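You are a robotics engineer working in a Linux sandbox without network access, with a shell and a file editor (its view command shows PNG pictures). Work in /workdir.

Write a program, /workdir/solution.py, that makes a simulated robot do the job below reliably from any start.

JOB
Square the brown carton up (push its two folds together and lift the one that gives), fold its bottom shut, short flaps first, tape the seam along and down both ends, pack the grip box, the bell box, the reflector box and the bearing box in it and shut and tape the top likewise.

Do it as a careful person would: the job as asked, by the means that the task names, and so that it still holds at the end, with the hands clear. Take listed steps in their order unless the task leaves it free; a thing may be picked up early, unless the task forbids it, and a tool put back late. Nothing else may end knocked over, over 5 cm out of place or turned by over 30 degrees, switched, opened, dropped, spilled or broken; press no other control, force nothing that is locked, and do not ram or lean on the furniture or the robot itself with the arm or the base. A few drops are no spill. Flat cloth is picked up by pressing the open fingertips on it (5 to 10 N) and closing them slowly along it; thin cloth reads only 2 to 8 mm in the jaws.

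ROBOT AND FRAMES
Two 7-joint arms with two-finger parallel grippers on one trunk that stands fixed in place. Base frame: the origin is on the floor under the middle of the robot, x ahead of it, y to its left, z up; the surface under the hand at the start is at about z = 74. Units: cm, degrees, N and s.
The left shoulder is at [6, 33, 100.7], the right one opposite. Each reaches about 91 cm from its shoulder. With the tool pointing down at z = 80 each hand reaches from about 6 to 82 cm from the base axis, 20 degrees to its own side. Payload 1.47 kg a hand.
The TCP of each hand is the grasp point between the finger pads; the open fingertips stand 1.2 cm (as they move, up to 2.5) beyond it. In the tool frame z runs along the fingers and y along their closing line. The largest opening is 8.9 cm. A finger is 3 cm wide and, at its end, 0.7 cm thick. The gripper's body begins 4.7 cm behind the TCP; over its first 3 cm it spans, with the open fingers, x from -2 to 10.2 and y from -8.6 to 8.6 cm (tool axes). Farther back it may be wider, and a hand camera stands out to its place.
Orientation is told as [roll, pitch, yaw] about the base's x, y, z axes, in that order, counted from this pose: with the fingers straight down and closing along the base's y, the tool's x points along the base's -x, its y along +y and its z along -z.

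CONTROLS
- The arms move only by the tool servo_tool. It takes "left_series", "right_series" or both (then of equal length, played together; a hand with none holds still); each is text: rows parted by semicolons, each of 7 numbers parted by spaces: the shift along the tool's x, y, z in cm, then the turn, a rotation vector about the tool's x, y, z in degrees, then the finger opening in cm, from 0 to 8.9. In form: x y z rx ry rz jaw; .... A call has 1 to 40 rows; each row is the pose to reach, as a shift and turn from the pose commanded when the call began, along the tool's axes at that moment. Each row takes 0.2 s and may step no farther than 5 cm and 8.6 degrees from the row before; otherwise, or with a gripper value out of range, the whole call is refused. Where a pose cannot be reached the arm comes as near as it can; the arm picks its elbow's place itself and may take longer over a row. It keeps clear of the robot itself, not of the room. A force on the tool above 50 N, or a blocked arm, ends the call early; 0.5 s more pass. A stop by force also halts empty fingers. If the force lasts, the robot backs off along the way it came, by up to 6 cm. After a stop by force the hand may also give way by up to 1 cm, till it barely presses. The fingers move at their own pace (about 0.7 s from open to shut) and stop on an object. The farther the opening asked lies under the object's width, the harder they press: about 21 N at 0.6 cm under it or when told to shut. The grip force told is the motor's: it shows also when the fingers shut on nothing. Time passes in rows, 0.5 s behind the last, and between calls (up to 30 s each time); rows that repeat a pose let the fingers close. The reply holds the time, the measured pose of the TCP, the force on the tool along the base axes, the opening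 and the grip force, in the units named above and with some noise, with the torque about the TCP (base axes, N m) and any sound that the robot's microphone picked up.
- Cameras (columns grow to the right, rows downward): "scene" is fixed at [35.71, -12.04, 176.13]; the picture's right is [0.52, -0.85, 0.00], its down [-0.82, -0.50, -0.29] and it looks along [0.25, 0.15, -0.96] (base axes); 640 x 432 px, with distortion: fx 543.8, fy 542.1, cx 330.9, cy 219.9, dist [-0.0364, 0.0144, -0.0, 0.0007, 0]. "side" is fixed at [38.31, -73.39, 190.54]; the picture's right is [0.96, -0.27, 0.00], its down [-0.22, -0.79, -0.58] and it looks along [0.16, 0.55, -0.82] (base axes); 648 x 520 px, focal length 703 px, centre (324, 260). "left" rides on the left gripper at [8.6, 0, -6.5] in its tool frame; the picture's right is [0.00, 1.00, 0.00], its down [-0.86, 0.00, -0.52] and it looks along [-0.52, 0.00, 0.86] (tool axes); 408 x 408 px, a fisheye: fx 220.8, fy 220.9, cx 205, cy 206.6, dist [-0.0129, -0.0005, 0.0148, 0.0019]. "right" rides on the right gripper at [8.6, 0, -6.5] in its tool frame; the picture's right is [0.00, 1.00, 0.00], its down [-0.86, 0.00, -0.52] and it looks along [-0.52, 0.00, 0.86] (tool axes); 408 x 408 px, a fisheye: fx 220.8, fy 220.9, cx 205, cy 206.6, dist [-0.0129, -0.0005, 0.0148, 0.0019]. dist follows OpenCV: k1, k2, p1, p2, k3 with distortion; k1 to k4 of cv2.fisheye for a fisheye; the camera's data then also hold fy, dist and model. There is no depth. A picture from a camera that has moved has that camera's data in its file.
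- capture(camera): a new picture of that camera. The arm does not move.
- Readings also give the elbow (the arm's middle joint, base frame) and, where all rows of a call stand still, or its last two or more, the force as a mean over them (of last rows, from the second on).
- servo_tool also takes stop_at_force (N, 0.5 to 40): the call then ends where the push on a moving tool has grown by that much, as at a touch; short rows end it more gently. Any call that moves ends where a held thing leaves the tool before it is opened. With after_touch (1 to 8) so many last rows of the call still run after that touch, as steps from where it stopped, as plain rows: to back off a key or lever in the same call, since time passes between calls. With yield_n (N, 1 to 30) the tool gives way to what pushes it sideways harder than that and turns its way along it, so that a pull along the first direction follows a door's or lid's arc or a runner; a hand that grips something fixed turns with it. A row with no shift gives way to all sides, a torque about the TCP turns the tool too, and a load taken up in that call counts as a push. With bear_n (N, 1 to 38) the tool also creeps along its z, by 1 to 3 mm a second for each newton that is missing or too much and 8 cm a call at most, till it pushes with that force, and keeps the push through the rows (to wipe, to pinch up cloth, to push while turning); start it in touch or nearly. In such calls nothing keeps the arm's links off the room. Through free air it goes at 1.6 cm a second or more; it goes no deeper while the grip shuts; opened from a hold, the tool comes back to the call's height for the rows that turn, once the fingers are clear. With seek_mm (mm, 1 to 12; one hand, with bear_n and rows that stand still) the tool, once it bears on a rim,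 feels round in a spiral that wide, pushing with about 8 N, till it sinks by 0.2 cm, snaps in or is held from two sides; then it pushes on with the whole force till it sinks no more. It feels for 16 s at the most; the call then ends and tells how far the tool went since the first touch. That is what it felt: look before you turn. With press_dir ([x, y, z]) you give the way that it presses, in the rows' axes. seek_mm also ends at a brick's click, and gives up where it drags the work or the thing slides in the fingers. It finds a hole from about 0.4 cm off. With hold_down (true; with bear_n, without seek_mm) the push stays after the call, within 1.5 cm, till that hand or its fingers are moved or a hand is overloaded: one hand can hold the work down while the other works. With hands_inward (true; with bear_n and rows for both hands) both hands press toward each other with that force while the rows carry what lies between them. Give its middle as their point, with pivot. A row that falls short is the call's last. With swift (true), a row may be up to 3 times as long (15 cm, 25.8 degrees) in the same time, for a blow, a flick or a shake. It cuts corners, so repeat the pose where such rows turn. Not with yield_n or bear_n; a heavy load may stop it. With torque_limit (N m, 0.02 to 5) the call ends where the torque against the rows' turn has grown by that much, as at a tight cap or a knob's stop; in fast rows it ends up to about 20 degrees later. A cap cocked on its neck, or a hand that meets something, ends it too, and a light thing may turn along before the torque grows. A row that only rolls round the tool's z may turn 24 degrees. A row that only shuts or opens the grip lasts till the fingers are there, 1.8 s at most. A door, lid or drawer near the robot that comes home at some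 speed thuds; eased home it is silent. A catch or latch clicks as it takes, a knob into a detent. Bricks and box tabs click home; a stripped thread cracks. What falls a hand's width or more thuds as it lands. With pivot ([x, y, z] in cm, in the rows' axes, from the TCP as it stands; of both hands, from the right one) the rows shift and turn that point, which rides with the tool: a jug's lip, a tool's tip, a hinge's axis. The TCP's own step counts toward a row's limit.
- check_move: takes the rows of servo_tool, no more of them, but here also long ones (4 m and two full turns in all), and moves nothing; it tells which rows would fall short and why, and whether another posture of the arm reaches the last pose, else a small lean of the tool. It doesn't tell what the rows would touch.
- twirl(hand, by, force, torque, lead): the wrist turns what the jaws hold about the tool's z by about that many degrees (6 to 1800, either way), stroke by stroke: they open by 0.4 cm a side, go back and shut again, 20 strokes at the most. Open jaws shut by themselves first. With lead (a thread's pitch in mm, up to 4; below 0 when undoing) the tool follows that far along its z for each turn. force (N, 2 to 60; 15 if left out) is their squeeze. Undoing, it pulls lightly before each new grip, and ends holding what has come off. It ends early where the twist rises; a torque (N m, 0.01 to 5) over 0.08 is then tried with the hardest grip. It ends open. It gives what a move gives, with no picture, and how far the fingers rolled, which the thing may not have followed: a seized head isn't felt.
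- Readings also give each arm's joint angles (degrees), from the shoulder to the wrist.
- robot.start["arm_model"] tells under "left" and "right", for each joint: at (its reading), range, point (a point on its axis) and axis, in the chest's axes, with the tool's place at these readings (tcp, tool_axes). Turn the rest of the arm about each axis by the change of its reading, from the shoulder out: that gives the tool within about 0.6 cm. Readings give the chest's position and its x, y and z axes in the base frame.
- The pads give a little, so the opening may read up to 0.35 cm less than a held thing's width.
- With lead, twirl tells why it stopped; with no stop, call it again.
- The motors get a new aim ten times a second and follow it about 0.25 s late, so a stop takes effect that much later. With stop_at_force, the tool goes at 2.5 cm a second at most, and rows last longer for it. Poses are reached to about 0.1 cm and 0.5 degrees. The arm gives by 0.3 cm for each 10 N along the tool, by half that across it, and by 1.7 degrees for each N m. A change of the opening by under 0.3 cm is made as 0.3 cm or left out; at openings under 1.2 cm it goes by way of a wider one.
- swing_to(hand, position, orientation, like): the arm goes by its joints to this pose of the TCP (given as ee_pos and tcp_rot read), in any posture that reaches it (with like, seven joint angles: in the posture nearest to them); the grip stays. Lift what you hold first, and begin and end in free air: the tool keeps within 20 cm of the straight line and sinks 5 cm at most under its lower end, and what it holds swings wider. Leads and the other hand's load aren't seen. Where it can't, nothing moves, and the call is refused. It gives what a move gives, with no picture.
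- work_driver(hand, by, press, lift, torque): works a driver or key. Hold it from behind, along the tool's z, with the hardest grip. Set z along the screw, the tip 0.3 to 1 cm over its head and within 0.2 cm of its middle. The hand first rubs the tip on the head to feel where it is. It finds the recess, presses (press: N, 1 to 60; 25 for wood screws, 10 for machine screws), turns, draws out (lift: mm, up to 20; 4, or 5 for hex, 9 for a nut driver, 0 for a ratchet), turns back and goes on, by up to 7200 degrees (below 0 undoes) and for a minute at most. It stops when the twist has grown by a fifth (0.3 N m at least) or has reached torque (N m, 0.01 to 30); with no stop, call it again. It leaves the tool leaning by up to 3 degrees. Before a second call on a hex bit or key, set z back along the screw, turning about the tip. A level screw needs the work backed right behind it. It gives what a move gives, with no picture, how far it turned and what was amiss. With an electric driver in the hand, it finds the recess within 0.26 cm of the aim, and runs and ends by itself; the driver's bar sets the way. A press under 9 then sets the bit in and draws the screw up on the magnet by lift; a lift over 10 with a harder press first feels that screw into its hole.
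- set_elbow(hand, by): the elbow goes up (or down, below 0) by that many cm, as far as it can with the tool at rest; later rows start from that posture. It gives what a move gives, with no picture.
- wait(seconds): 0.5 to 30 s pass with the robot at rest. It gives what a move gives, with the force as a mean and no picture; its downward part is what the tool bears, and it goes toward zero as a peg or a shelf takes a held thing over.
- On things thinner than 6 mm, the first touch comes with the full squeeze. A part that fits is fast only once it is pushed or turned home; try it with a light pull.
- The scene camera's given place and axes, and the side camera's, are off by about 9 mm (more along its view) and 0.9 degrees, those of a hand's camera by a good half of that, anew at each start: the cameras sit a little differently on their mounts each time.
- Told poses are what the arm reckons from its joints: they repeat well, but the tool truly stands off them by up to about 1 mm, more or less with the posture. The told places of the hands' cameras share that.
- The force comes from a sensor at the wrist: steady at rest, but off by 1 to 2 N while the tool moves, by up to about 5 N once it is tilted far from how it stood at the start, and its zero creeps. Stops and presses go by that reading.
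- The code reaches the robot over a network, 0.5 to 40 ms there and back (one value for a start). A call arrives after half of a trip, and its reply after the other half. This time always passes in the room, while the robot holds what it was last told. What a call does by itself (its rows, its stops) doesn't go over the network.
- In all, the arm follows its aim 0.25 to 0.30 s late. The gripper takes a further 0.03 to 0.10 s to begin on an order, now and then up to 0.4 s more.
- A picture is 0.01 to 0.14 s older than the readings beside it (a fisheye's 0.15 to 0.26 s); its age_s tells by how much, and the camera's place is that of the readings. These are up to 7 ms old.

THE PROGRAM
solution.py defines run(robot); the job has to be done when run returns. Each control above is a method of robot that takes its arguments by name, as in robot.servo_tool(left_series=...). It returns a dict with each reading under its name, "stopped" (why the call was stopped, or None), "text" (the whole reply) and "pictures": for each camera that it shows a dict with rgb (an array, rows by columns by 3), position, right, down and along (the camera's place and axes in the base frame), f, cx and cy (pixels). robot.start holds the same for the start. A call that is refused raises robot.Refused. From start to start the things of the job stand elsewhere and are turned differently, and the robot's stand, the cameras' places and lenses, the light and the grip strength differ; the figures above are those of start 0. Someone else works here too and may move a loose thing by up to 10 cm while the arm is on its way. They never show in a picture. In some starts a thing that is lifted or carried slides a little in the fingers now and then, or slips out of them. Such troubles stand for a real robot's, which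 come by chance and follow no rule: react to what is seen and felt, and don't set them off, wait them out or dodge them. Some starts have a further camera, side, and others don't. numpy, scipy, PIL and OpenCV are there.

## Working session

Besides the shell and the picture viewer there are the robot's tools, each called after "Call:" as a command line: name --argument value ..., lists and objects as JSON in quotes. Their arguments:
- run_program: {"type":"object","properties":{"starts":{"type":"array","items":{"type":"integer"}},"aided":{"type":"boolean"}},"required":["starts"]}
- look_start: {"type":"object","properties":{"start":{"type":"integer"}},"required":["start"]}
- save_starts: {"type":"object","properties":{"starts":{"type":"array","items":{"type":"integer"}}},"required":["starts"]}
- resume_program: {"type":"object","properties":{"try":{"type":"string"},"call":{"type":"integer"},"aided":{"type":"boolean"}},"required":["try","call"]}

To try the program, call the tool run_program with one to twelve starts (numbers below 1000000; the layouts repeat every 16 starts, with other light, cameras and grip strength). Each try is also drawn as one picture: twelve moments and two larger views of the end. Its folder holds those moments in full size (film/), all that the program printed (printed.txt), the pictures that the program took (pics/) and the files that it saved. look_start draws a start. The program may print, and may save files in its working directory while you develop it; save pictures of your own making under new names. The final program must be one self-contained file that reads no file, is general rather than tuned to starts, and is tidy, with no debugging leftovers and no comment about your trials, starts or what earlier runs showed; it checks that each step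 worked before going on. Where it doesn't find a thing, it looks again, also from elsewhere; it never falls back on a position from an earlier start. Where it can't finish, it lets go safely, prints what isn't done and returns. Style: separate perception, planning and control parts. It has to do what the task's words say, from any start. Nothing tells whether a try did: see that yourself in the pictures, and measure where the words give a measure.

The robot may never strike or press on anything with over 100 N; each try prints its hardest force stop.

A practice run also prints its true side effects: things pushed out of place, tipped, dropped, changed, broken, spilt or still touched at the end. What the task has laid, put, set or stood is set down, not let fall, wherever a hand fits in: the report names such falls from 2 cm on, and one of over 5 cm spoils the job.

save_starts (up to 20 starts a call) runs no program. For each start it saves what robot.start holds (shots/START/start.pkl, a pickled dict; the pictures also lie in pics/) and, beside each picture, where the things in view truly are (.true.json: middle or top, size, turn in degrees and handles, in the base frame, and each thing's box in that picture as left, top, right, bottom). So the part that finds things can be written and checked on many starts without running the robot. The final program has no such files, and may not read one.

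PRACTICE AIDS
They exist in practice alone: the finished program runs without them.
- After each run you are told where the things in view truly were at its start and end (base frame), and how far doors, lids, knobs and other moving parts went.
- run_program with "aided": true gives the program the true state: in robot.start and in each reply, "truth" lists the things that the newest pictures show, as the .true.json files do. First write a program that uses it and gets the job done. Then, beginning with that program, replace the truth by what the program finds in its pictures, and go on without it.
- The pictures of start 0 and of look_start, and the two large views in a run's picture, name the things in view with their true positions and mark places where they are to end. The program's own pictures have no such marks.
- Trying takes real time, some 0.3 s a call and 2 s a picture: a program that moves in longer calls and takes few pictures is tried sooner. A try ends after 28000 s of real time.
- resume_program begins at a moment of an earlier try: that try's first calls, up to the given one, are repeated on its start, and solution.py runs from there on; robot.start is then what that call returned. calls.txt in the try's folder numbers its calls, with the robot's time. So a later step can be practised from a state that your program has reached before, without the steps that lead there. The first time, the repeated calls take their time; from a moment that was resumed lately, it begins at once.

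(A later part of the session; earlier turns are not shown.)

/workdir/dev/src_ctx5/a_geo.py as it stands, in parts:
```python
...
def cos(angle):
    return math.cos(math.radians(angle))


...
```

```bash
cd /workdir; cat dev/src/c_see.py
```

```text
# ======================================================================================
# Perception: pictures and the fit of a shape's outline to them
# ======================================================================================

class Picture:
    """One picture of a hand's fisheye camera, its colours scaled so that the table is a neutral 1.

    mount is that camera's error of place and axes, shared by all its pictures.
    """

    def __init__(self, data, mount):
        self.mount = mount
        self.told_place = vec(*data['position'])
        self.told_axes = np.column_stack([data['right'], data['down'], data['along']])
        self.focal = vec(data['f'], data.get('fy', data['f']))
        self.centre = vec(data['cx'], data['cy'])
        self.warp = np.r_[np.asarray(data.get('dist', (0, 0, 0, 0)))[3::-1], 1]
        rgb = cv2.GaussianBlur(np.asarray(data['rgb'], np.float32), (0, 0), 0.7)
        self.size = vec(*rgb.shape[1::-1])
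        rows, columns = np.mgrid[0:rgb.shape[0]:4, 0:rgb.shape[1]:4]
        pixels = rgb[rows, columns][self.clear(np.stack([columns, rows], -1))]
        grey = vec(1, 1, 1)
        for spread in (0.3, 0.15):
            share = pixels / grey
            dull = (np.ptp(share, axis=1) < spread * share.max(1)) & (pixels.max(1) > 40) & (pixels.max(1) < 200)
            if dull.sum() > 50:
                grey = np.median(pixels[dull], 0)
        self.rgb = rgb / grey.astype(np.float32)
        self.hsv = cv2.cvtColor(self.rgb, cv2.COLOR_RGB2HSV)

    def frame(self):
        return self.told_place + self.told_axes @ self.mount[:3], turned(self.told_axes, self.mount[3:])

    def project(self, points):
        place, axes = self.frame()
        local = (points - place) @ axes
        side = np.linalg.norm(local[..., :2], axis=-1, keepdims=True) + 1e-9
        angle = np.minimum(np.arctan2(side, local[..., 2:]), 1.5)
        return self.centre + self.focal * local[..., :2] / side * angle * np.polyval(self.warp, angle ** 2)

    def rays(self, pixels):
        """The directions in which these pixels look."""
        flat = (pixels - self.centre) / self.focal
        radius = np.linalg.norm(flat, axis=1, keepdims=True) + 1e-9
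        angles = np.linspace(0, 1.5, 60)
        angle = np.interp(radius, angles * np.polyval(self.warp, angles ** 2), angles)
        return np.hstack([flat / radius * np.sin(angle), np.cos(angle)]) @ self.frame()[1].T

    def clear(self, pixels):
        """Which pixels lie in the picture and are not hidden by the hand itself."""
        across, down = np.moveaxis((pixels - self.centre) / self.focal, -1, 0)
        inside = np.all((pixels > 2) & (pixels < self.size - 3), -1) & (np.hypot(across, down) < 1.0)
        return inside & ((down < 0.08) | ((np.abs(across) < 0.22) & (down < 0.5)))

    def mask(self, tint):
        hue, saturation, value = np.moveaxis(self.hsv, -1, 0)
        return ((np.abs(wrap(hue - tint.hue)) < tint.spread) & (saturation > tint.saturation[0])
                & (saturation <= tint.saturation[1]) & (value > 0.25)).astype(np.float32)

    def strength(self, tint):
        """How much of the tint's hue each pixel holds; greys give 0."""
        hue, saturation, value = np.moveaxis(self.hsv, -1, 0)
        return saturation * value * np.exp(-(wrap(hue - tint.hue) / (2 * tint.spread + 2)) ** 2)


def sample(image, pixels):
    """The image's values at these pixels, interpolated."""
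    flat = np.float32(pixels).reshape(-1, 1, 2)
    parts = [cv2.remap(image, flat[i:i + 30000], None, cv2.INTER_LINEAR) for i in range(0, len(flat), 30000)]
    return np.concatenate(parts or [np.zeros(0)]).reshape(pixels.shape[:-1] + image.shape[2:])


def edge_marks(blocks, spacing):
    """Points along the blocks' edges, each as its block, its place in that block and the edge's direction."""
    marks = []
    for i, (_, _, half) in enumerate(blocks):
        for axis in np.flatnonzero(half > 0.5):
            count = math.ceil(2 * half[axis] / spacing)
            for signs in ((1, 1), (1, -1), (-1, 1), (-1, -1)):
                marks += [(i, half * np.insert(vec(*signs), axis, k), np.eye(3)[axis])
                          for k in (np.arange(count) + 0.5) / count * 2 - 1]
    return [np.array(part) for part in zip(*marks)]


def block_points(blocks, index, local):
    centres, axes, _ = map(np.array, zip(*blocks))
    return centres[index] + np.einsum('nij,nj->ni', axes[index], local)


def blocked(blocks, eye, points):
    """Which lines of sight through these points meet a block."""
    centres, axes, halves = map(np.array, zip(*blocks))
    start = np.einsum('mji,mj->mi', axes, eye - centres)
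    way = np.einsum('mji,nj->nmi', axes, points - eye) + 1e-12
    ends = (-halves - start) / way, (halves - start) / way
    return (np.minimum(*ends).max(2) < np.maximum(*ends).min(2)).any(1)


def outline(picture, blocks, marks):
    """The marks on the blocks' outline in a picture: their numbers, pixels and outward normals."""
    index, local, direction = marks
    points = block_points(blocks, index, local)
    along = block_points(blocks, index, local + direction) - points
    eye = picture.frame()[0]
    out = np.cross(along, points - eye)
    out /= np.linalg.norm(out, axis=1, keepdims=True) + 1e-9
    out[blocked(blocks, eye, points + 0.03 * out)] *= -1
    pixels = picture.project(points)
    keep = np.flatnonzero(picture.clear(pixels))
    for offset, solid in ((0.03, False), (0.4, False), (0.9, False), (-0.5, True)):
        keep = keep[blocked(blocks, eye, points[keep] + offset * out[keep]) == solid]
    tangents = picture.project(points[keep] + 0.1 * along[keep]) - pixels[keep]
    normals = tangents[:, ::-1] * [1, -1] / (np.linalg.norm(tangents, axis=1, keepdims=True) + 1e-9)
    outward = picture.project(points[keep] + 0.1 * out[keep]) - pixels[keep]
    return keep, pixels[keep], normals * np.sign((normals * outward).sum(1, keepdims=True))


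def colour_edges(picture, tint, pixels, normals, reach):
    """Where, along each normal, the tint gives way to something else; nan where it doesn't."""
    offsets = np.arange(-reach - 3, reach + 3.1, 0.5)
    line = pixels[:, None] + offsets[:, None] * normals[:, None]
    strength, tinted = sample(picture.strength(tint), line), sample(picture.mask(tint), line)
    drop = np.maximum(strength[:, 4:-8] - strength[:, 8:-4], 0)
    real = (np.maximum(tinted[:, :-12], tinted[:, 3:-9]) > 0.5) & (strength[:, 12:] < 0.5 * strength[:, 1:-11])
    offsets = offsets[6:-6]
    score = drop * real * picture.clear(line[:, 12:]) * np.exp(-(offsets / reach) ** 2)
    weight = drop ** 2 * (np.abs(offsets - offsets[score.argmax(1)][:, None]) < 2.1)
    return np.where(score.max(1) > 0.025, weight @ offsets / (weight.sum(1) + 1e-12), np.nan)


class Fit(namedtuple('Fit', 'values share count')):
    """The values fitted, the share of the outline that then lies on an edge, and how many marks that is."""

    @property
    def spot(self):
        return Spot(*self.values[:3])

    def is_sure(self, share):
        return self.share > share and self.count > 15


def fit_outline(pictures, shape, tint, start, doubt, mounts=(), spacing=1.0):
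    """Fits shape(*values) to the tint's edges in the pictures; doubt says how sure each start value is.

    The cameras' mounts that are named are corrected along with it.
    """
    size = len(start)
    prior = np.r_[start, 0.0, np.zeros(6 * len(mounts))]
    doubt = np.r_[doubt, 0.4, np.tile([0.6] * 3 + [0.6] * 3, len(mounts))]
    values = np.concatenate([prior[:size + 1], *mounts])
    marks = edge_marks(shape(*start), spacing)

    def misses(values, seen):
        for i, mount in enumerate(mounts):
            mount[:] = values[size + 1 + 6 * i:][:6]
        points = block_points(shape(*values[:size]), *marks[:2])
        return np.concatenate([((picture.project(points[keep]) - edges) * normals).sum(1) + values[size]
                               for picture, keep, edges, normals in seen])

    for reach in (14, 10, 7, 5, 4, 3, 3):
        blocks, seen, total = shape(*values[:size]), [], 0
        for picture in pictures:
            keep, pixels, normals = outline(picture, blocks, marks)
            offsets = colour_edges(picture, tint, pixels, normals, reach)
            found = np.isfinite(offsets)
            seen.append((picture, keep[found], (pixels + offsets[:, None] * normals)[found], normals[found]))
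            total += len(keep)
        slope = np.column_stack([misses(values + 0.01 * step, seen) for step in np.eye(len(values))])
        miss = misses(values, seen)
        slope = (slope - miss[:, None]) / 0.01
        change = np.zeros(len(values))
        for _ in range(4):
            weight = 0.5 / (1 + ((miss + slope @ change) / (reach / 4)) ** 2)
            change = np.linalg.solve(slope.T * weight @ slope + np.diag(doubt ** -2),
                                     (prior - values) / doubt ** 2 - slope.T * weight @ miss)
        values = values + change
        miss = misses(values, seen)
    count = int((np.abs(miss) < 1.3).sum())
    return Fit(values[:size], count / max(total, 1), count)


def likely_places(pictures, blocks, tint, around, reach, yaws):
    """The best few x, y, yaw near around for blocks given at the origin, by where the tint is seen."""
    cell = 0.5 if reach < 15 else 1.0
    index, local, _ = edge_marks(blocks, 3.0)
    points = block_points(blocks, index, local * 0.85)
    points = points[np.random.default_rng(0).permutation(len(points))[:150]]
    low, high = points.min(0) - 3, points.max(0) + 3
    rim = [vec(x, y, high[2] - 3) for x in np.linspace(low[0], high[0], 5) for y in np.linspace(low[1], high[1], 5)
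           if x in (low[0], high[0]) or y in (low[1], high[1])]
    weights = np.r_[np.full(len(points), 1 / len(points)), np.full(len(rim), -0.5 / len(rim))]
    points = np.vstack([points, rim])
    points[:, 2] = points[:, 2].round()
    half, margin = round(reach / cell), math.ceil(np.hypot(*points.T[:2]).max() / cell) + 1
    line = np.arange(-half - margin, half + margin + 1) * cell
    ground = np.stack(np.meshgrid(around[0] + line, around[1] + line, [0.0], indexing='ij'), -1)[:, :, 0]
    masks, layers = [picture.mask(tint) for picture in pictures], {}
    for z in set(points[:, 2].astype(int)):
        votes = []
        for picture, mask in zip(pictures, masks):
            pixels = picture.project(ground + z * Z)
            votes.append(np.where(picture.clear(pixels), sample(mask, pixels), 2))
        layers[z] = np.where(np.min(votes, 0) > 1, 0.2, np.min(votes, 0))
    scores = np.zeros((len(yaws), 2 * half + 1, 2 * half + 1))
    for score, yaw in zip(scores, yaws):
        for (x, y, z), weight in zip(points @ rot(Z, yaw).T, weights):
            i, j = margin + round(x / cell), margin + round(y / cell)
            score += weight * layers[round(z)][i:i + 2 * half + 1, j:j + 2 * half + 1]
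    places, apart = [], round(3 / cell)
    while len(places) < 4 and scores.max() > 0.25:
        k, i, j = np.unravel_index(scores.argmax(), scores.shape)
        places.append((around[0] + (i - half) * cell, around[1] + (j - half) * cell, yaws[k]))
        scores[:, max(i - apart, 0):i + apart + 1, max(j - apart, 0):j + apart + 1] = 0
    return places


def best_fit(fits):
    return max(fits, key=lambda fit: fit.count * fit.share ** 2)


def find_shape(pictures, shape, tint, near, reach, turn, extra=(), doubt=(), spacing=1.0):
    """The best fit of shape(x, y, yaw, *extra) within a reach and a turn of the spot near."""
    def fit_from(place):
        return fit_outline(pictures, shape, tint, [*place, *extra], [3, 3, 15, *doubt], spacing=spacing)

    fits = [fit_from(near)]
    if not fits[0].is_sure(0.8):
        yaws = near.yaw + np.arange(-turn, turn + 1, 6)
        for place in likely_places(pictures, shape(0, 0, 0, *extra), tint, near, reach, yaws):
            fits.append(fit_from(place))
            if fits[-1].is_sure(0.8):
                break
    return best_fit(fits)


def fit_carton(pictures, guess, reach=12, turn=36):
    flaps = 12 if guess.attitude is STANDING else 0.01
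    return find_shape(pictures, guess.shape, CARTON_TINT, guess.spot, reach, turn, guess[3:6], (12, flaps, flaps))


def fit_gun(pictures, near, reach=12, turn=48):
    return find_shape(pictures, gun_blocks, GUN_TINT, near, reach, turn, spacing=0.5)


def fit_box(pictures, box, near, floor=TRAY_FLOOR, reach=12):
    """Fits a box on whichever face it lies; the values end with its length, width and height."""
    def shape(*values):
        return box_blocks(*values, floor=floor)

    fits = []
    for size in box.attitudes():
        fit = find_shape(pictures, shape, box.tint, near, reach, 90, size, [0.001] * 3, 0.5)
        fits.append(fit._replace(values=np.r_[fit.values[:3], size]))
        if fit.is_sure(0.7):
            break
    return best_fit(fits)


def seam_cover(pictures, carton):
    """The share of the seam along which both flaps show the tape's fuller colour."""
    local = np.array([[(x, y, top_of(carton.middle)) for y in (-4.6, -1.0, 1.0, 4.6)] for x in np.linspace(-9, 9, 19)])
    covered = np.zeros(len(local), bool)
    for picture in pictures:
        pixels = picture.project(carton.spot.point(local))
        saturation = sample(picture.hsv[..., 1], pixels)
        covered |= picture.clear(pixels).all(1) & (saturation[:, 1:3].min(1) > saturation[:, ::3].min(1) + 0.12)
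    return covered.mean()


def hub_fit(picture, origin, axes):
    """How a held gun lies off the place where it is thought to be, by the outline of its red hub.

    Gives the shift of its origin and its pitch between the jaws, both in its own axes.
    """
    mask = cv2.morphologyEx(picture.mask(GUN_TINT).astype(np.uint8), cv2.MORPH_OPEN, np.ones((5, 5)))
    contours = cv2.findContours(mask, cv2.RETR_EXTERNAL, cv2.CHAIN_APPROX_NONE)[0]
    blob = max(contours, key=cv2.contourArea, default=None)
    if blob is None or cv2.contourArea(blob) < 6000:
        raise Failed('the tape gun is not seen in the hand')
    pixels = blob[:, 0].astype(float)
    pixels = pixels[(pixels[:, 1] > 2) & (np.linalg.norm((pixels - picture.centre) / picture.focal, axis=1) < 1.02)]
    eye, rays = (picture.frame()[0] - origin) @ axes, picture.rays(pixels) @ axes

    def misses(values):
        R = rot(Y, values[3])
        start, ways = (eye - values[:3]) @ R - HUB, rays @ R
        return np.linalg.norm(start - ways * (start[2] / ways[:, 2:]), axis=1) - HUB_RADIUS

    return least_squares(misses, np.zeros(4), loss='soft_l1', f_scale=0.03, x_scale=[1, 1, 1, 8]).x


# ======================================================================================
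# Perception: what stands on the table
# ======================================================================================

class Bench:
    """A map of the table: its front edge, and for each kind of obstacle its height and the distance to it."""

    CELL, CORNER, SIZE = 0.5, vec(20, -90), (190, 310)

    def __init__(self, pictures, carton):
        """The flat carton, which lies at this spot in the pictures, is left out."""
        self.ground = np.dstack([np.moveaxis(np.indices(self.SIZE), 0, -1) * self.CELL + self.CORNER,
                                 np.full(self.SIZE, TABLE)])
        rgb, nearest = np.ones(self.SIZE + (3,), np.float32), np.full(self.SIZE, np.inf)
        for picture in pictures:
            pixels = picture.project(self.ground)
            distance = np.linalg.norm(self.ground - picture.frame()[0], axis=-1)
            better = picture.clear(pixels) & (distance < nearest)
            rgb[better], nearest[better] = sample(picture.rgb, pixels)[better], distance[better]
        _, saturation, value = np.moveaxis(cv2.cvtColor(rgb, cv2.COLOR_RGB2HSV), -1, 0)
        bare = np.isfinite(nearest) & (saturation < 0.2) & (value > 0.65) & (value < 1.5)
        rows = cv2.erode(bare.astype(np.uint8), np.ones((5, 1))).argmax(0) - 2
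        self.edge = self.CORNER[0] + self.CELL * np.median(rows[np.abs(self.ground[0, :, 1] - carton.y) < 35])
        local = (self.ground - carton.centre) @ rot(Z, carton.yaw)
        rest = (np.isfinite(nearest) & (self.ground[..., 0] > self.edge + 1.5)
                & np.any(np.abs(local[..., :2]) > [FOLD + 1.5, LONG_HINGE + FLAP + 1.5], -1))
        self.layers = {}
        self.value = np.minimum(value, 1.1)
        self._lay('board', 30, self._hulls(rest & (value > 1.5) & (saturation < 0.25)
                                           & (self.ground[..., 0] > self.edge + 28)), 1)
        self.coloured = rest & (saturation > 0.3) & (value >= 0.55)
        self.rgb = rgb  #DEV

    def _hulls(self, mask):
        filled = np.zeros(self.SIZE, np.uint8)
        for blob in cv2.findContours(mask.astype(np.uint8), cv2.RETR_EXTERNAL, cv2.CHAIN_APPROX_SIMPLE)[0]:
            if cv2.boundingRect(blob)[2] * self.CELL > 16:
                cv2.fillConvexPoly(filled, cv2.convexHull(blob), 1)
        return filled

    def _lay(self, name, height, mask, least):
        mask = cv2.morphologyEx(mask.astype(np.uint8), cv2.MORPH_OPEN, np.ones((least, least)))
        outside, inside = (cv2.distanceTransform(part, cv2.DIST_L2, cv2.DIST_MASK_PRECISE) for part in (1 - mask, mask))
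        self.layers[name] = height, np.clip((outside - inside + mask) * self.CELL, -3, 99)

    def note(self, name, height, mask):
        """Enters a known thing, which then no longer counts among the unknown coloured ones."""
        self._lay(name, height, mask, 1)
        self.coloured &= self.layers[name][1] > 3.5
        self._lay('other things', 7, self.coloured, 5)

    def _under(self, spot, size):
        return np.all(np.abs((self.ground - spot.centre) @ rot(Z, spot.yaw))[..., :2] < size[:2] / 2, -1)

    def note_box(self, box, spot):
        self.note(box.name, box.size[2] + 0.4, self._under(spot, box.size))

    def note_gun(self, spot):
        discs = [np.linalg.norm(self.ground - spot.point(vec(x, y, TABLE)), axis=-1) < r for x, y, r in GUN_DISCS]
        self.note('tape gun', GUN_HEIGHT, np.any(discs, 0))

    def note_tray(self, near):
        """Finds the dark tray by its rim, within a few cm of a place, and enters it."""
        grid = np.meshgrid(*[np.arange(-8, 8.1, 0.5)] * 2, np.arange(0, 180, 3))
        spots = np.stack(grid, -1).reshape(-1, 3) + level(near)
        inner, outer = (self.value[self._cells(rectangle(*TRAY + margin), spots)].mean(1) for margin in (-1.2, 2.4))
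        spot = Spot(*spots[np.argmax(outer - inner)])
        self._lay('tray', 1.4, self._under(spot, TRAY), 1)
        self._lay('tray rim', 1.4, self._under(spot, TRAY) & ~self._under(spot, TRAY - 1.6), 1)

    def _cells(self, points, spots):
        """The cells under the points of each spot's frame."""
        places = (spots[:, :2] - self.CORNER) @ [[1], [1j]] + np.exp(1j * np.radians(spots[:, 2:])) * (points[:, :2] @ [1, 1j])
        return tuple(np.clip(part / self.CELL + 0.5, 0, size - 1).astype(int)
                     for part, size in zip((places.real, places.imag), self.SIZE))

    def forget(self, name):
        self.layers.pop(name, None)

    def clearance(self, points, spots, ignore=()):
        """For each spot, how near the points of its frame come to an obstacle; 5 cm at the most."""
        least = np.full(len(spots), 5.0)
        for name, (height, distance) in self.layers.items():
            near = points[points[:, 2] < TABLE + height + 5]
            if len(near) and name not in ignore:
                beside, above = distance[self._cells(near, spots)], near[:, 2] - TABLE - height
                apart = np.hypot(np.maximum(beside, 0), np.maximum(above, 0)) + np.minimum(np.maximum(beside, above), 0)
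                least = np.minimum(least, apart.min(1))
        return least
```

```bash
cd /workdir; cat dev/src/d_kin.py; ls runs | tail -8; grep -n "roll \|=== \|Trying\|slip" runs/035*/printed.txt | sed -n 1,90p | cut -c1-170
```

```text
# ======================================================================================
# Planning: arm postures
# ======================================================================================

ARM_LENGTH, WRIST_BACK, WRIST_ASIDE = 63.8, 24.7, 7.6
CAMERA_IN_TOOL = vec(8.6, 0, -6.5)
PARKED_WRIST = {'left': vec(36, 36, 130), 'right': vec(36, -42, 130)}


class ArmModel:
    """Kinematics of one arm, used to pick a posture that lasts through a whole path."""

    REST = np.radians([0, 25, 0, 105, 0, 70, 0])

    def __init__(self, hand, start):
        model, chest, frame = start['arm_model'][hand], vec(*start['chest position']), np.transpose(start['chest axes'])
        self.hand = hand
        self.zero = np.radians(model['at'])
        self.low, self.high = np.radians(model['range']).T
        self.points = np.array(model['point']) @ frame.T + chest
        self.shoulder = self.points[0]
        self.axes = np.array([unit(frame @ a) for a in model['axis']])
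        self.tcp = frame @ model['tcp'] + chest
        u, _, v = np.linalg.svd(frame @ np.array(model['tool_axes']).T)
        self.tool = u @ v
        self.skew = np.array([np.cross(np.eye(3), a) for a in self.axes])

    def spare(self, places, pointing):
        """How much reach is left, outward or inward, with the TCP at these places and the tool pointing so."""
        wrist = places - WRIST_BACK * pointing - self.shoulder
        length, along = np.linalg.norm(wrist, axis=-1), (wrist * pointing).sum(-1)
        stretch = np.hypot(np.sqrt(np.abs(length ** 2 - along ** 2)) - WRIST_ASIDE, along)
        return np.minimum(ARM_LENGTH - stretch, length - 24)

    def within_reach(self, pose, margin=1.0):
        """The pose, drawn toward the shoulder as far as it has to be."""
        for _ in range(6):
            lack = margin - self.spare(pose.p, pose.R[:, 2])
            if lack > 0:
                pose = shifted(pose, lack * unit(level(self.shoulder + 25 * X - pose.p + WRIST_BACK * pose.R[:, 2])))
        return pose

    def forward(self, q):
        """Tool place, tool axes, joint points and joint axes for each row of joint angles."""
        turn = np.tile(np.eye(3), (len(q), 1, 1))
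        shift = np.zeros((len(q), 3))
        points, axes = [], []
        for i in range(7):
            points.append(turn @ self.points[i] + shift)
            axes.append(turn @ self.axes[i])
            d = (q[:, i] - self.zero[i])[:, None, None]
            turn = turn @ (np.eye(3) + np.sin(d) * self.skew[i] + (1 - np.cos(d)) * (self.skew[i] @ self.skew[i]))
            shift = points[-1] - turn @ self.points[i]
        return turn @ self.tcp + shift, turn @ self.tool, np.stack(points, 1), np.stack(axes, 1)

    def solve(self, q, pose, rounds, settle):
        """Moves each row of joint angles toward the pose; gives the rows and what they miss by."""
        for step in range(rounds + 1):
            tcp, tool, points, axes = self.forward(q)
            turn = Rotation.from_matrix(pose.R @ tool.transpose(0, 2, 1)).as_rotvec()
            miss = np.hstack([(pose.p - tcp) / 30, turn])
            if step == rounds:
                return q, 30 * np.linalg.norm(miss, axis=1)
            jac = np.concatenate([np.cross(axes, tcp[:, None] - points) / 30, axes], 2).transpose(0, 2, 1)
            inverse = jac.transpose(0, 2, 1) @ np.linalg.inv(jac @ jac.transpose(0, 2, 1) + 1e-3 * np.eye(6))
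            wish = np.zeros_like(q)
            if step < rounds - 4:
                wish[:, :3] = settle * (self.REST[:3] - q[:, :3]) * [0.3, 0.3, 1]
            dq = wish + (inverse @ (miss - (jac @ wish[..., None])[..., 0])[..., None])[..., 0]
            dq *= np.minimum(1, 0.35 / (np.abs(dq).max(1, keepdims=True) + 1e-9))
            q = np.clip(q + dq, self.low, self.high)

    def posture(self, path, now=None):
        """The joint angles at the parking place from which the path is followed best, and the strain of that.

        The strain grows as poses are missed and as joints come near their limits.
        """
        start = {self.hand: parked(self.hand, path[0])}
        path = [self.within_reach(pose, 0) for pose in thinned(path, 5, 15)]
        poses = between(start, {self.hand: [start[self.hand], *path]}, 8, 20)[self.hand]
        seeds = np.array([self.REST + np.radians([0, 0, 0, 0, a, b, c])
                          for a in (-120, -60, 0, 60, 120) for b in (0, -100) for c in (-120, 0, 120)])
        first, worst = self.solve(seeds, poses[0], 40, 0.3)
        q, room = first, np.full(len(first), np.pi)
        for pose in poses:
            q, miss = self.solve(q, pose, 7, 0.1)
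            worst = np.maximum(worst, miss)
            room = np.minimum(room, np.delete(np.minimum(q - self.low, self.high - q), 3, 1).min(1))
        strain = 50 * np.maximum(worst - 0.1, 0) + 20 * np.maximum(0.45 - room, 0)
        cost = strain + np.abs(first - self.REST) @ [0.6, 0.6, 0.8, 0, 0.3, 0.1, 0.05]
        if now is not None:
            cost += np.abs(first - np.radians(now)) @ [0, 0, 0, 0, 0.2, 0.1, 0.1]
        self.debug = (np.degrees(first[cost.argmin()]).round(), np.degrees(q[cost.argmin()]).round(), round(worst[cost.argmin()], 2), round(np.degrees(room[cost.argmin()])), cost.min())  #DEV
        return np.degrees(first[cost.argmin()]), strain[cost.argmin()]


def parked(hand, pose):
    """The pose with the same orientation in free air above the hand's own side."""
    return pose._replace(p=PARKED_WRIST[hand] + WRIST_BACK * pose.R[:, 2])


def view_pose(eye, target, up, jaw=8.8):
    """The pose that puts the hand's camera at eye, with the target clear of the fingers in its picture."""
    R = axes_from(target - eye, up) @ rot(Y, 13)
    return Pose(eye - R @ CAMERA_IN_TOOL, R, jaw)
031_start10
031_start4
031_start5
031_start8
032_start4
033_start8
034_start8
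035_start8
1:=== 9 pack the grip box: call 308 clock 694.1 cpu 1
21:=== 10 pack the bell box: call 355 clock 775.3 cpu 3
37:=== 11 pack the reflector box: call 384 clock 829.7 cpu 5
56:Trying to pack the reflector box: a hand met something on its way in.
66:Trying to pack the reflector box: a hand met something on its way in.
76:Trying to pack the reflector box: a hand met something on its way in.
91:=== 12 pack the bearing box: call 488 clock 1020.8 cpu 12
109:=== 13 fold the short top flaps: call 517 clock 1071.7 cpu 14
117:=== 14 fold the long top flaps: call 536 clock 1133.0 cpu 17
125:=== 15 tape the top: call 554 clock 1187.5 cpu 20
132:  slip [ 0.05 -0.   -0.24 -1.24] grasp [-0.04  0.05 -0.36  0.02] TRUE handle [ 0.06 -0.    2.7 ] centre [9.39 1.75 2.9 ] pitch -1.2
134:  slip [ 0.19 -0.   -0.18 -1.06] grasp [-0.04  0.05 -0.36  0.02] TRUE handle [0.14 0.06 2.76] centre [9.42 1.77 2.97] pitch -1.3
138:    roll [-11.6  78.7] 72 F [-7.1  0.1 -0.3] n 7.1 shift [-0.3 -0. ] w 2.2 0 L [-0.9  0.2 16.5] at [-11.77   0.38  78.83]
139:    roll [-11.6  79.6] 72 F [-4.   0.2 -0.1] n 4.0 shift [-0.57  0.  ] w 2.2 0 L [-0.7  0.4 16.3] at [-11.55   0.25  79.6 ]
140:    roll [-11.6  79.6] 72 F [-4.5  0.  -0.3] n 4.5 shift [-0.4  0. ] w 2.2 0 L [-0.8  0.1 16.3] at [-11.57   0.27  79.61]
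141:    roll [-11.6  80.4] 72 F [-4.7 -0.2 -0.8] n 4.7 shift [-0.3  0. ] w 2.2 0 L [-1.   0.1 16.2] at [-11.4    0.19  80.35]
142:    roll [-11.6  81.2] 72 F [-4.3  0.1 -0.3] n 4.3 shift [-0.23 -0.  ] w 2.2 0 L [-0.7  0.2 16.2] at [-11.31   0.17  81.27]
143:    roll [-11.6  81.2] 72 F [-4.9  0.  -0.7] n 4.9 shift [-0.1 -0. ] w 2.2 1 L [-0.9  0.2 16.2] at [-11.32   0.17  81.3 ]
144:    roll [-11.6  82.1] 72 F [-5.  -0.1 -0.6] n 5.0 shift [-0.06 -0.  ] w 2.2 0 L [-0.9  0.3 16.4] at [-11.34   0.2   82.09]
145:    roll [-11.6  82.9] 72 F [-5.2 -0.3 -0.5] n 5.2 shift [-0.03 -0.  ] w 2.2 1 L [-0.9  0.2 16.3] at [-11.27   0.22  82.92]
146:    roll [-11.6  83.7] 72 F [-5.3  0.  -0.5] n 5.3 shift [-0.03 -0.  ] w 2.2 0 L [-1.1  0.3 16.2] at [-11.31   0.2   83.81]
147:    roll [-11.4  84.5] 72 F [-3.4  0.   2.8] n 4.3 shift [-0.04 -0.  ] w 2.2 1 L [-0.6  0.2 16.1] at [-10.87   0.12  84.69]
148:    roll [-11.4  84.5] 72 F [-3.7 -0.1  3.7] n 4.9 shift [ 0.14 -0.09] w 2.2 1 L [-0.8  0.4 16.2] at [-10.81   0.11  84.73]
149:    roll [-10.9  85.1] 72 F [-4.3  0.3  2.6] n 4.8 shift [ 0.25 -0.14] w 2.2 0 L [-0.8  0.2 16.1] at [-10.46   0.1   85.08]
150:    roll [-10.4  85.4] 72 F [-3.2  0.4  4.6] n 5.4 shift [ 0.31 -0.21] w 2.2 0 L [-0.6  0.1 16. ] at [-9.97  0.03 85.43]
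151:    roll [-9.8 85.5] 72 F [-1.6  0.4  7.6] n 7.6 shift [ 0.31 -0.22] w 2.2 0 L [-0.6  0.  15.8] at [-9.43 -0.06 85.49]
152:    roll [-8.  85.5] 72 F [-1.4  0.4  7. ] n 7.0 shift [ 0.31 -0.22] w 2.2 1 L [-0.6  0.1 15.8] at [-7.7  -0.06 85.49]
153:    roll [-6.  85.5] 72 F [-1.5  0.1  7.4] n 7.4 shift [ 0.31 -0.23] w 2.2 1 L [-0.5  0.1 16. ] at [-5.69 -0.06 85.48]
154:    roll [-4.  85.5] 72 F [-1.5 -0.1  8. ] n 8.0 shift [ 0.31 -0.24] w 2.2 1 L [-0.5  0.  15.8] at [-3.76 -0.05 85.5 ]
156:    roll [-2.  85.5] 67 F [-1.2  0.   9.4] n 9.3 shift [ 0.   -0.22] w 2.2 1 L [0.  0.2 0.3] at [-2.31  0.04 85.48]
157:    roll [ 0.  85.5] 61 F [-0.9  0.2  8.5] n 8.5 shift [ 0.   -0.15] w 2.2 1 L [0.2 0.2 0.2] at [-0.25  0.1  85.45]
158:    roll [ 2.  85.5] 56 F [-1.4 -0.2  7. ] n 7.0 shift [ 0.   -0.08] w 2.2 2 L [0.  0.  0.1] at [ 1.87  0.05 85.4 ]
159:    roll [ 4.  85.5] 51 F [-0.1  0.2  8.2] n 8.2 shift [ 0.   -0.06] w 2.2 1 L [0.1 0.  0.2] at [ 4.    0.06 85.35]
160:    roll [ 6.  85.5] 45 F [-0.4 -0.1  7. ] n 7.0 shift [0.   0.02] w 2.2 1 L [0.  0.2 0.2] at [ 6.08  0.11 85.3 ]
161:    roll [ 8.  85.5] 40 F [0.  0.  6.6] n 6.6 shift [0.   0.05] w 2.2 1 L [0.1 0.2 0.1] at [ 8.19  0.08 85.28]
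164:    roll [ 9.8 85.5] 40 F [-0.2  0.1  4.8] n 4.8 shift [0.   0.06] w 2.2 1 L [-4.3  3.6 15.4] at [ 9.94  0.07 85.26]
165:    roll [10.4 85.4] 40 F [0.2 0.2 4.3] n 4.1 shift [0.   0.03] w 2.2 0 L [-4.2  3.8 15.3] at [10.45  0.05 85.24]
166:    roll [10.4 85.4] 40 F [0.1 0.2 4.2] n 3.9 shift [-0.01 -0.  ] w 2.2 0 L [-4.2  3.6 15.4] at [10.44  0.04 85.25]
167:    roll [10.4 85.4] 40 F [ 0.  -0.1  5. ] n 4.6 shift [-0.03 -0.04] w 2.2 0 L [-4.2  3.6 15.4] at [10.32  0.01 85.26]
168:    roll [11. 85.] 40 F [1.3 0.2 7.2] n 6.0 shift [-0.04 -0.06] w 2.2 0 L [-4.   3.4 15.3] at [10.57 -0.02 85.19]
169:    roll [11.4 84.4] 40 F [ 3.5  0.6 10.5] n 7.2 shift [-0.02 -0.05] w 2.2 0 L [-3.8  3.4 15.1] at [10.59 -0.03 85.16]
170:    roll [11.6 83.7] 40 F [ 7.   0.4 15.6] n 7.0 shift [ 0.06 -0.01] w 2.2 0 L [-3.4  3.4 14.8] at [10.58 -0.36 85.11]
171:    roll [11.6 82.9] 40 F [ 1.6 -0.5 13.7] n 1.6 shift [ 0.23 -0.01] w 2.36 0 L [-3.9  3.2 15. ] at [10.2  -0.28 84.63]
172:    roll [11.6 82.9] 40 F [ 1.1 -0.4 13.6] n 1.1 shift [-0.05 -0.01] w 2.36 0 L [-3.8  3.1 15.1] at [ 9.98 -0.23 84.61]
173:    roll [11.6 82.9] 40 F [ 0.9 -0.7 13. ] n 0.9 shift [-0.33 -0.01] w 2.36 0 L [-3.7  3.2 14.8] at [ 9.66 -0.23 84.57]
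174:    roll [11.6 82.9] 40 F [ 0.9 -0.4 13. ] n 0.9 shift [-0.61 -0.01] w 2.36 0 L [-3.8  3.2 14.9] at [ 9.39 -0.21 84.58]
175:    roll [11.6 82.9] 40 F [ 1.1  0.  13.2] n 1.1 shift [-0.89 -0.01] w 2.36 0 L [-3.6  3.3 14.9] at [ 9.08 -0.22 84.54]
176:    roll [11.6 82.9] 40 F [ 1.1 -0.2 13.1] n 1.1 shift [-1.17 -0.01] w 2.36 1 L [-3.6  3.1 14.9] at [ 8.84 -0.22 84.51]
178:  slip [ 0.06 -0.   -0.34 -2.14] grasp [-0.04  0.05 -0.36  0.02] TRUE handle [ 0.07 -0.01  2.71] centre [9.42 1.74 3.02] pitch -1.9
180:Trying to tape the top: the roller does not press on the carton.
192:  slip [ 0.13 -0.   -0.22 -0.55] grasp [-0.07  0.09 -0.27  0.14] TRUE handle [ 0.18 -0.04  2.93] centre [9.46 1.73 2.95] pitch -0.1
194:  slip [ 0.19 -0.   -0.11 -0.16] grasp [-0.07  0.09 -0.27  0.14] TRUE handle [0.12 0.08 3.01] centre [9.5  1.75 2.93] pitch 0.5
197:    roll [-11.6  78.7] 72 F [-6.4  0.2 -0.1] n 6.4 shift [-0.3 -0. ] w 2.2 0 L [-3.8  1.5 13.9] at [-11.81   0.42  78.83]
198:    roll [-11.6  79.6] 72 F [-4.   0.6 -0.1] n 4.0 shift [-0.47  0.  ] w 2.2 0 L [-3.5  1.4 13.8] at [-11.62   0.31  79.51]
199:    roll [-11.6  79.6] 72 F [-4.9  0.2 -0.3] n 4.9 shift [-0.3  0. ] w 2.2 0 L [-3.6  1.3 13.9] at [-11.63   0.31  79.55]
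200:    roll [-11.6  80.4] 72 F [-4.   0.5  0.1] n 4.0 shift [-0.26 -0.  ] w 2.2 0 L [-3.4  1.4 13.8] at [-11.43   0.31  80.47]
201:    roll [-11.6  80.4] 72 F [-5.   0.1  0.4] n 5.0 shift [-0.09 -0.  ] w 2.2 0 L [-3.6  1.5 13.9] at [-11.44   0.29  80.46]
202:    roll [-11.6  81.2] 72 F [-4.4  0.1 -0.7] n 4.4 shift [-0.06 -0.  ] w 2.2 1 L [-3.5  1.4 13.8] at [-11.35   0.27  81.2 ]
203:    roll [-11.6  82.1] 72 F [-4.8  0.4 -0.2] n 4.8 shift [ 0.05 -0.  ] w 2.2 0 L [-3.5  1.4 13.7] at [-11.35   0.27  82.16]
204:    roll [-11.6  82.9] 72 F [-5.3 -0.1 -0.6] n 5.3 shift [ 0.11 -0.  ] w 2.2 1 L [-3.5  1.4 13.9] at [-11.33   0.28  82.93]
205:    roll [-11.6  83.7] 72 F [-5.2  0.1 -0.4] n 5.2 shift [ 0.09 -0.  ] w 2.2 0 L [-3.6  1.3 14. ] at [-11.29   0.27  83.73]
206:    roll [-11.4  84.5] 72 F [-3.3  0.   2.8] n 4.2 shift [ 0.09 -0.  ] w 2.2 1 L [-3.1  1.1 13.7] at [-10.88   0.14  84.74]
207:    roll [-11.4  84.5] 72 F [-3.8  0.   4.3] n 5.3 shift [ 0.29 -0.09] w 2.2 1 L [-3.2  1.3 13.6] at [-10.85   0.11  84.75]
208:    roll [-10.9  85.1] 72 F [-4.3  0.2  2.2] n 4.5 shift [ 0.35 -0.12] w 2.2 0 L [-3.2  1.3 13.6] at [-10.44   0.15  85.15]
209:    roll [-10.4  85.4] 72 F [-2.6 -0.2  7. ] n 7.5 shift [ 0.43 -0.21] w 2.2 0 L [-2.9  1.3 13.5] at [-9.9   0.03 85.45]
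210:    roll [-9.8 85.5] 72 F [-1.1 -0.1  7.6] n 7.6 shift [ 0.4  -0.14] w 2.2 0 L [-2.9  1.2 13.3] at [-9.43 -0.01 85.51]
211:    roll [-8.  85.5] 72 F [-1.3 -0.   7.9] n 7.9 shift [ 0.4  -0.14] w 2.2 1 L [-3.   1.2 13.4] at [-7.74  0.03 85.51]
212:    roll [-6.  85.5] 72 F [-1.5 -0.   8. ] n 8.0 shift [ 0.4  -0.13] w 2.2 1 L [-2.8  1.2 13.3] at [-5.72 -0.05 85.51]
213:    roll [-4.  85.5] 72 F [-1.2 -0.1  8. ] n 8.0 shift [ 0.4  -0.12] w 2.2 1 L [-2.7  1.1 13.3] at [-3.74  0.03 85.47]
215:    roll [-2.  85.5] 67 F [-0.8 -0.2  7.4] n 7.4 shift [ 0.  -0.1] w 2.2 1 L [ 0.  -0.2  0.1] at [-2.19  0.05 85.49]
216:    roll [ 0.  85.5] 61 F [-0.7 -0.2  7.1] n 7.1 shift [ 0.   -0.08] w 2.2 1 L [0.  0.1 0.1] at [-0.05 -0.05 85.47]
217:    roll [ 2.  85.5] 56 F [-0.7 -0.   7.2] n 7.2 shift [ 0.   -0.06] w 2.2 1 L [0.  0.1 0.2] at [ 2.02  0.08 85.42]
218:    roll [ 4.  85.5] 51 F [-1.1  0.   7.1] n 7.1 shift [ 0.   -0.03] w 2.2 1 L [ 0.   0.  -0.1] at [ 4.01  0.05 85.38]
219:    roll [ 6.  85.5] 45 F [-0.8 -0.1  6.6] n 6.6 shift [ 0. -0.] w 2.2 1 L [0.  0.1 0.1] at [ 6.07  0.03 85.3 ]
220:    roll [ 8.  85.5] 40 F [-0.2  0.1  6.8] n 6.8 shift [0.   0.01] w 2.2 1 L [-0.2  0.   0.2] at [ 8.12  0.1  85.28]
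223:    roll [ 9.8 85.5] 40 F [-0.3  0.2  4.4] n 4.4 shift [0.   0.03] w 2.2 1 L [-3.8  3.  15.6] at [ 9.92  0.02 85.28]
224:    roll [ 9.8 85.5] 40 F [-0.3  0.3  4.2] n 4.2 shift [ 0.   -0.03] w 2.2 1 L [-3.8  2.9 15.8] at [ 9.92  0.04 85.28]
225:    roll [ 9.8 85.5] 40 F [0.2 0.1 5.7] n 5.7 shift [ 0.  -0.1] w 2.2 1 L [-3.8  2.9 15.7] at [ 9.93  0.04 85.26]
226:    roll [10.4 85.4] 40 F [0.2 0.6 4. ] n 3.8 shift [ 0.   -0.07] w 2.2 0 L [-3.6  2.8 15.7] at [10.34  0.01 85.23]
227:    roll [10.4 85.4] 40 F [0.2 0.7 3.9] n 3.7 shift [-0.02 -0.11] w 2.2 0 L [-3.6  2.7 15.7] at [10.34  0.01 85.24]
228:    roll [10.4 85.4] 40 F [1.2 0.5 5.7] n 5.7 shift [-0.04 -0.15] w 2.2 0 L [-3.6  2.8 15.4] at [10.28 -0.01 85.24]
229:    roll [11. 85.] 40 F [1.1 0.3 6.3] n 5.2 shift [-0.03 -0.14] w 2.2 0 L [-3.4  2.7 15.5] at [10.51 -0.04 85.22]
230:    roll [11.4 84.4] 40 F [ 3.6  0.9 10.4] n 7.2 shift [-0.03 -0.14] w 2.2 0 L [-3.4  2.7 15.5] at [10.52 -0.06 85.22]
231:    roll [11.6 83.7] 40 F [ 1.7 -0.3 11.6] n 1.7 shift [ 0.06 -0.1 ] w 2.23 0 L [-3.3  2.6 15.5] at [10.26 -0.2  85.08]
232:    roll [11.6 83.7] 40 F [ 1.1 -0.4 11.1] n 1.1 shift [-0.22 -0.1 ] w 2.23 0 L [-3.3  2.6 15.4] at [ 9.94 -0.17 85.07]
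233:    roll [11.6 83.7] 40 F [ 1.4  0.2 10.8] n 1.4 shift [-0.5 -0.1] w 2.23 0 L [-3.4  2.6 15.3] at [ 9.67 -0.12 85.06]
234:    roll [11.6 83.7] 40 F [ 0.2 -0.3  9.7] n 0.2 shift [-0.78 -0.1 ] w 2.23 0 L [-3.2  2.6 15.5] at [ 9.33 -0.15 85.07]
235:    roll [11.6 83.7] 40 F [ 1.  -0.4 10.4] n 1.0 shift [-1.06 -0.1 ] w 2.23 0 L [-3.3  2.5 15.4] at [ 9.11 -0.12 85.05]
236:    roll [11.6 83.7] 40 F [0.4 0.1 9.5] n 0.4 shift [-1.34 -0.1 ] w 2.23 0 L [-3.3  2.6 15.2] at [ 8.75 -0.16 85.07]
238:  slip [ 0.14 -0.   -0.12 -0.42] grasp [-0.07  0.09 -0.27  0.14] TRUE handle [0.14 0.01 3.01] centre [9.55 1.75 2.96] pitch 0.3
```

```bash
cd /workdir; grep -h "roll \[\(9\|1\| 9\| 8\)" runs/033*/printed.txt runs/034*/printed.txt | cut -c1-150 | head -40
cat > /tmp/simroll.py <<'EOF'
import numpy as np, math, sys
X,Z=np.eye(2)
sin=lambda a:math.sin(math.radians(a)); cos=lambda a:math.cos(math.radians(a))
def give(p,k=1):
    ex=-X*cos(p)-Z*sin(p); ey=np.array([ex[1],-ex[0]])
    ey = ey if ey[1]>0 else -ey
    l=18.5*ex-3.3*ey; a=np.array([l[1],-l[0]])
    return (0.03*np.eye(2)+5e-4*np.outer(a,a))*k
class W:
    def __init__(s,dx,dz,k,p,drag): s.c=np.array([10.2+dx,-0.15+dz]); s.G=give(p,k); s.K=np.linalg.inv(s.G); s.p=None; s.R=1.25; s.drag=drag; s.log=[]
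    def f(s,p):
        d=p-s.c; q=np.maximum(d,0); r=np.linalg.norm(q)
        if r<1e-6: n=X if d[0]>d[1] else Z; r=d.max()
        else: n=q/r
        F=60*max(0,s.R-r)
        return F*n - s.drag*min(1,F/4)*np.array([n[1],-n[0]]),n,F
    def go(s,c):
        if s.p is None: s.p=c.copy()+[0,0.6]; s.cmd=c
        for t in np.linspace(0,1,8)[1:]:
            cc=s.cmd+t*(c-s.cmd)
            for _ in range(150): s.p=s.p+0.01*(s.f(s.p)[0]-s.K@(s.p-cc))
            _,n,F=s.f(s.p); d=s.p-s.c
            s.log.append((min(d[0],0)-min(d[1],0),F))
        s.cmd=c
        return s.f(s.p)[0]
def run(dx,dz,k,p,drag,E,H,R,angles,verbose=False,seed=0):
    rng=np.random.default_rng(seed); bias=rng.normal(0,0.3,2)
    w=W(dx,dz,k,p,drag); G=give(p); sh=np.array([0,dz-0.15]); calls=0
    st=[(np.array([8,H+R]),Z,6.5)]+[(np.array([E,H])+R*np.array([sin(a),cos(a)]),np.array([sin(a),cos(a)]),5.2) for a in angles]+[(np.array([E+R,H+h]),X,5.2) for h in np.linspace(0,-5,7)]
    for c,n,push in st:
        for it in range(8):
            load=w.go(c+sh-G@n*push)+bias+rng.normal(0,0.15,2); calls+=1
            felt=load@n; back=-load@np.array([n[1],-n[0]])
            lag=math.degrees(math.atan2(back,max(felt,0)+1))
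            if verbose: print(np.round(c,1),np.round(load,1),round(lag),np.round(sh,2),np.round(w.p,2))
            if lag>20: miss=G@(load-push*n)+1.2*(n-load/np.linalg.norm(load))
            else: miss=n*(n@G@n)*np.clip(felt-push,-3,3)
            sh=sh+0.7*miss*min(1,0.7/(np.linalg.norm(miss)+1e-9))
            if felt>4.4 and lag<25: break
        else: return None,calls,max(f for _,f in w.log)
    L=np.array(w.log); ok=L[L[:,1]>4,0]; ok=np.sort(ok[ok>-2])
    return np.diff(ok).max(),calls,L[:,1].max(),ok.max()
if __name__=='__main__':
  for cfg in [(10.1,-0.15,1.45,(0,22,45,68)),(10.2,-0.15,1.35,(0,22,45,68)),(10.2,-0.15,1.35,(0,30,60))]:
    for p in (28,40):
        res=[run(dx,dz,k,p,dr,*cfg,seed=i) for i,(dx,dz,k,dr) in enumerate([(dx,dz,k,dr) for dx in (-0.6,-0.2,0.2,0.6) for dz in (-0.2,0.2) for k,dr in ((0.8,0.3),(1.25,1.0))])]
        good=[r for r in res if r[0] is not None]
        print(cfg,p,'fail',len(res)-len(good),'gap %.1f calls %.0f/%d Fmax %.1f depth %.1f'%(max(r[0] for r in good),np.mean([r[1] for r in good]),max(r[1] for r in good),max(r[2] for r in res),min(r[3] for r in good)))
EOF
time python /tmp/simroll.py
```

```text
    roll [ 8.  92.3] 40 F [-0.7 -0.3  6.8] n 6.8 shift [0.62 0.01] w 2.2 ['rip'] L [ 0.1 -0.2  0.1] at [ 8.78  0.09 92.09]
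    roll [ 9.8 92.3] 40 F [ 3.4 -0.9  4. ] n 4.0 shift [0.62 0.03] w 2.2 ['rip'] L [-3.2  0.3 14.9] at [11.15  0.03 91.53]
    roll [ 9.8 92.3] 40 F [ 4.1 -0.7  5.1] n 5.1 shift [ 0.62 -0.06] w 2.2 [] L [-3.1  0.2 14.8] at [11.12  0.03 91.55]
    roll [10.4 92.2] 40 F [ 0.3 -0.7  0. ] n 0.1 shift [ 0.62 -0.06] w 2.2 [] L [-3.2  0.3 15. ] at [11.22 -0.1  91.69]
    roll [10.4 92.2] 40 F [-0.  -0.4  0. ] n -0.0 shift [ 0.58 -0.16] w 2.2 [] L [-3.3  0.4 15.2] at [11.09 -0.02 91.68]
    roll [10.4 92.2] 40 F [-0.1 -0.3 -0.1] n -0.1 shift [ 0.54 -0.25] w 2.2 [] L [-3.2  0.2 15.2] at [11.14 -0.05 91.58]
    roll [10.4 92.2] 40 F [ 1.8 -0.4  2.4] n 2.9 shift [ 0.51 -0.34] w 2.2 [] L [-3.   0.2 14.9] at [11.12 -0.13 91.58]
    roll [10.4 92.2] 40 F [ 3.8 -0.4  4.4] n 5.5 shift [ 0.48 -0.41] w 2.2 [] L [-2.9  0.1 14.9] at [11.1  -0.14 91.57]
    roll [11.  91.8] 40 F [ 2.2 -0.3  4.9] n 5.0 shift [ 0.48 -0.4 ] w 2.2 [] L [-2.9  0.2 14.7] at [11.26 -0.07 91.49]
    roll [11.4 91.2] 40 F [ 2.1 -0.2  0. ] n 1.9 shift [ 0.48 -0.4 ] w 2.2 [] L [-2.9  0.1 14.9] at [11.67 -0.07 90.72]
    roll [11.4 91.2] 40 F [ 3.7 -0.3  0.7] n 3.7 shift [ 0.34 -0.46] w 2.2 ['rip'] L [-2.7  0.  15. ] at [11.58 -0.08 90.73]
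    roll [11.4 91.2] 40 F [ 3.6 -0.1  0.7] n 3.6 shift [ 0.27 -0.48] w 2.2 [] L [-2.7  0.1 14.9] at [11.58 -0.07 90.72]
    roll [11.4 91.2] 40 F [ 3.7 -0.2  0.2] n 3.5 shift [ 0.2  -0.51] w 2.23 [] L [-2.4 -0.1 14.7] at [11.52 -0.12 90.56]
    roll [11.4 91.2] 40 F [ 3.9 -0.4  0.1] n 3.6 shift [ 0.13 -0.54] w 2.23 [] L [-2.  -0.3 14.5] at [11.45 -0.1  90.52]
    roll [11.4 91.2] 40 F [ 4.6 -0.2  0.4] n 4.4 shift [ 0.06 -0.57] w 2.23 [] L [-1.8 -0.2 14.6] at [11.44 -0.13 90.49]
    roll [11.6 90.5] 40 F [ 5.1 -0.4  0.7] n 5.1 shift [ 0.02 -0.59] w 2.23 [] L [-1.1 -0.5 14.5] at [11.4  -0.12 90.03]
    roll [11.6 89.7] 40 F [ 4.3 -0.7  0.7] n 4.3 shift [ 0.01 -0.59] w 2.23 ['rip'] L [-1.2 -0.4 14.5] at [11.36 -0.17 89.19]
    roll [11.6 89.7] 40 F [ 5.9 -0.4  0.8] n 5.9 shift [-0.08 -0.59] w 2.23 [] L [-0.9 -0.4 14.2] at [11.31 -0.18 89.13]
    roll [11.6 88.8] 40 F [ 4.8 -0.5  0.4] n 4.8 shift [-0.01 -0.59] w 2.23 [] L [-0.8 -0.2 14.4] at [11.29 -0.16 88.32]
    roll [11.6 88. ] 40 F [ 5.3 -0.4  0.9] n 5.3 shift [-0.05 -0.59] w 2.23 [] L [-0.7 -0.5 14.3] at [11.29 -0.11 87.53]
    roll [11.6 87.2] 40 F [ 4.9 -0.2  0.8] n 4.9 shift [-0.04 -0.59] w 2.23 ['rip'] L [-0.6 -0.4 14.5] at [11.27 -0.12 86.69]
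    roll [11.6 86.3] 40 F [ 4.5 -0.5  0.3] n 4.5 shift [-0.07 -0.59] w 2.23 [] L [-0.6 -0.3 14.4] at [11.3  -0.14 85.84]
    roll [11.6 85.5] 40 F [ 5.3 -0.6  0.5] n 5.3 shift [-0.14 -0.59] w 2.23 [] L [-0.5 -0.3 14.4] at [11.25 -0.14 84.95]
(10.1, -0.15, 1.45, (0, 22, 45, 68)) 28 fail 12 gap 0.3 calls 17/19 Fmax 8.1 depth 5.0
(10.1, -0.15, 1.45, (0, 22, 45, 68)) 40 fail 12 gap 0.3 calls 16/17 Fmax 7.6 depth 5.0
(10.2, -0.15, 1.35, (0, 22, 45, 68)) 28 fail 12 gap 0.3 calls 16/19 Fmax 7.8 depth 4.9
(10.2, -0.15, 1.35, (0, 22, 45, 68)) 40 fail 13 gap 0.3 calls 17/20 Fmax 7.1 depth 5.1
(10.2, -0.15, 1.35, (0, 30, 60)) 28 fail 15 gap 0.3 calls 16/16 Fmax 8.2 depth 5.1
(10.2, -0.15, 1.35, (0, 30, 60)) 40 fail 11 gap 0.3 calls 16/20 Fmax 8.4 depth 4.9
real	0m13.187s
user	0m13.033s
sys	0m0.055s
```

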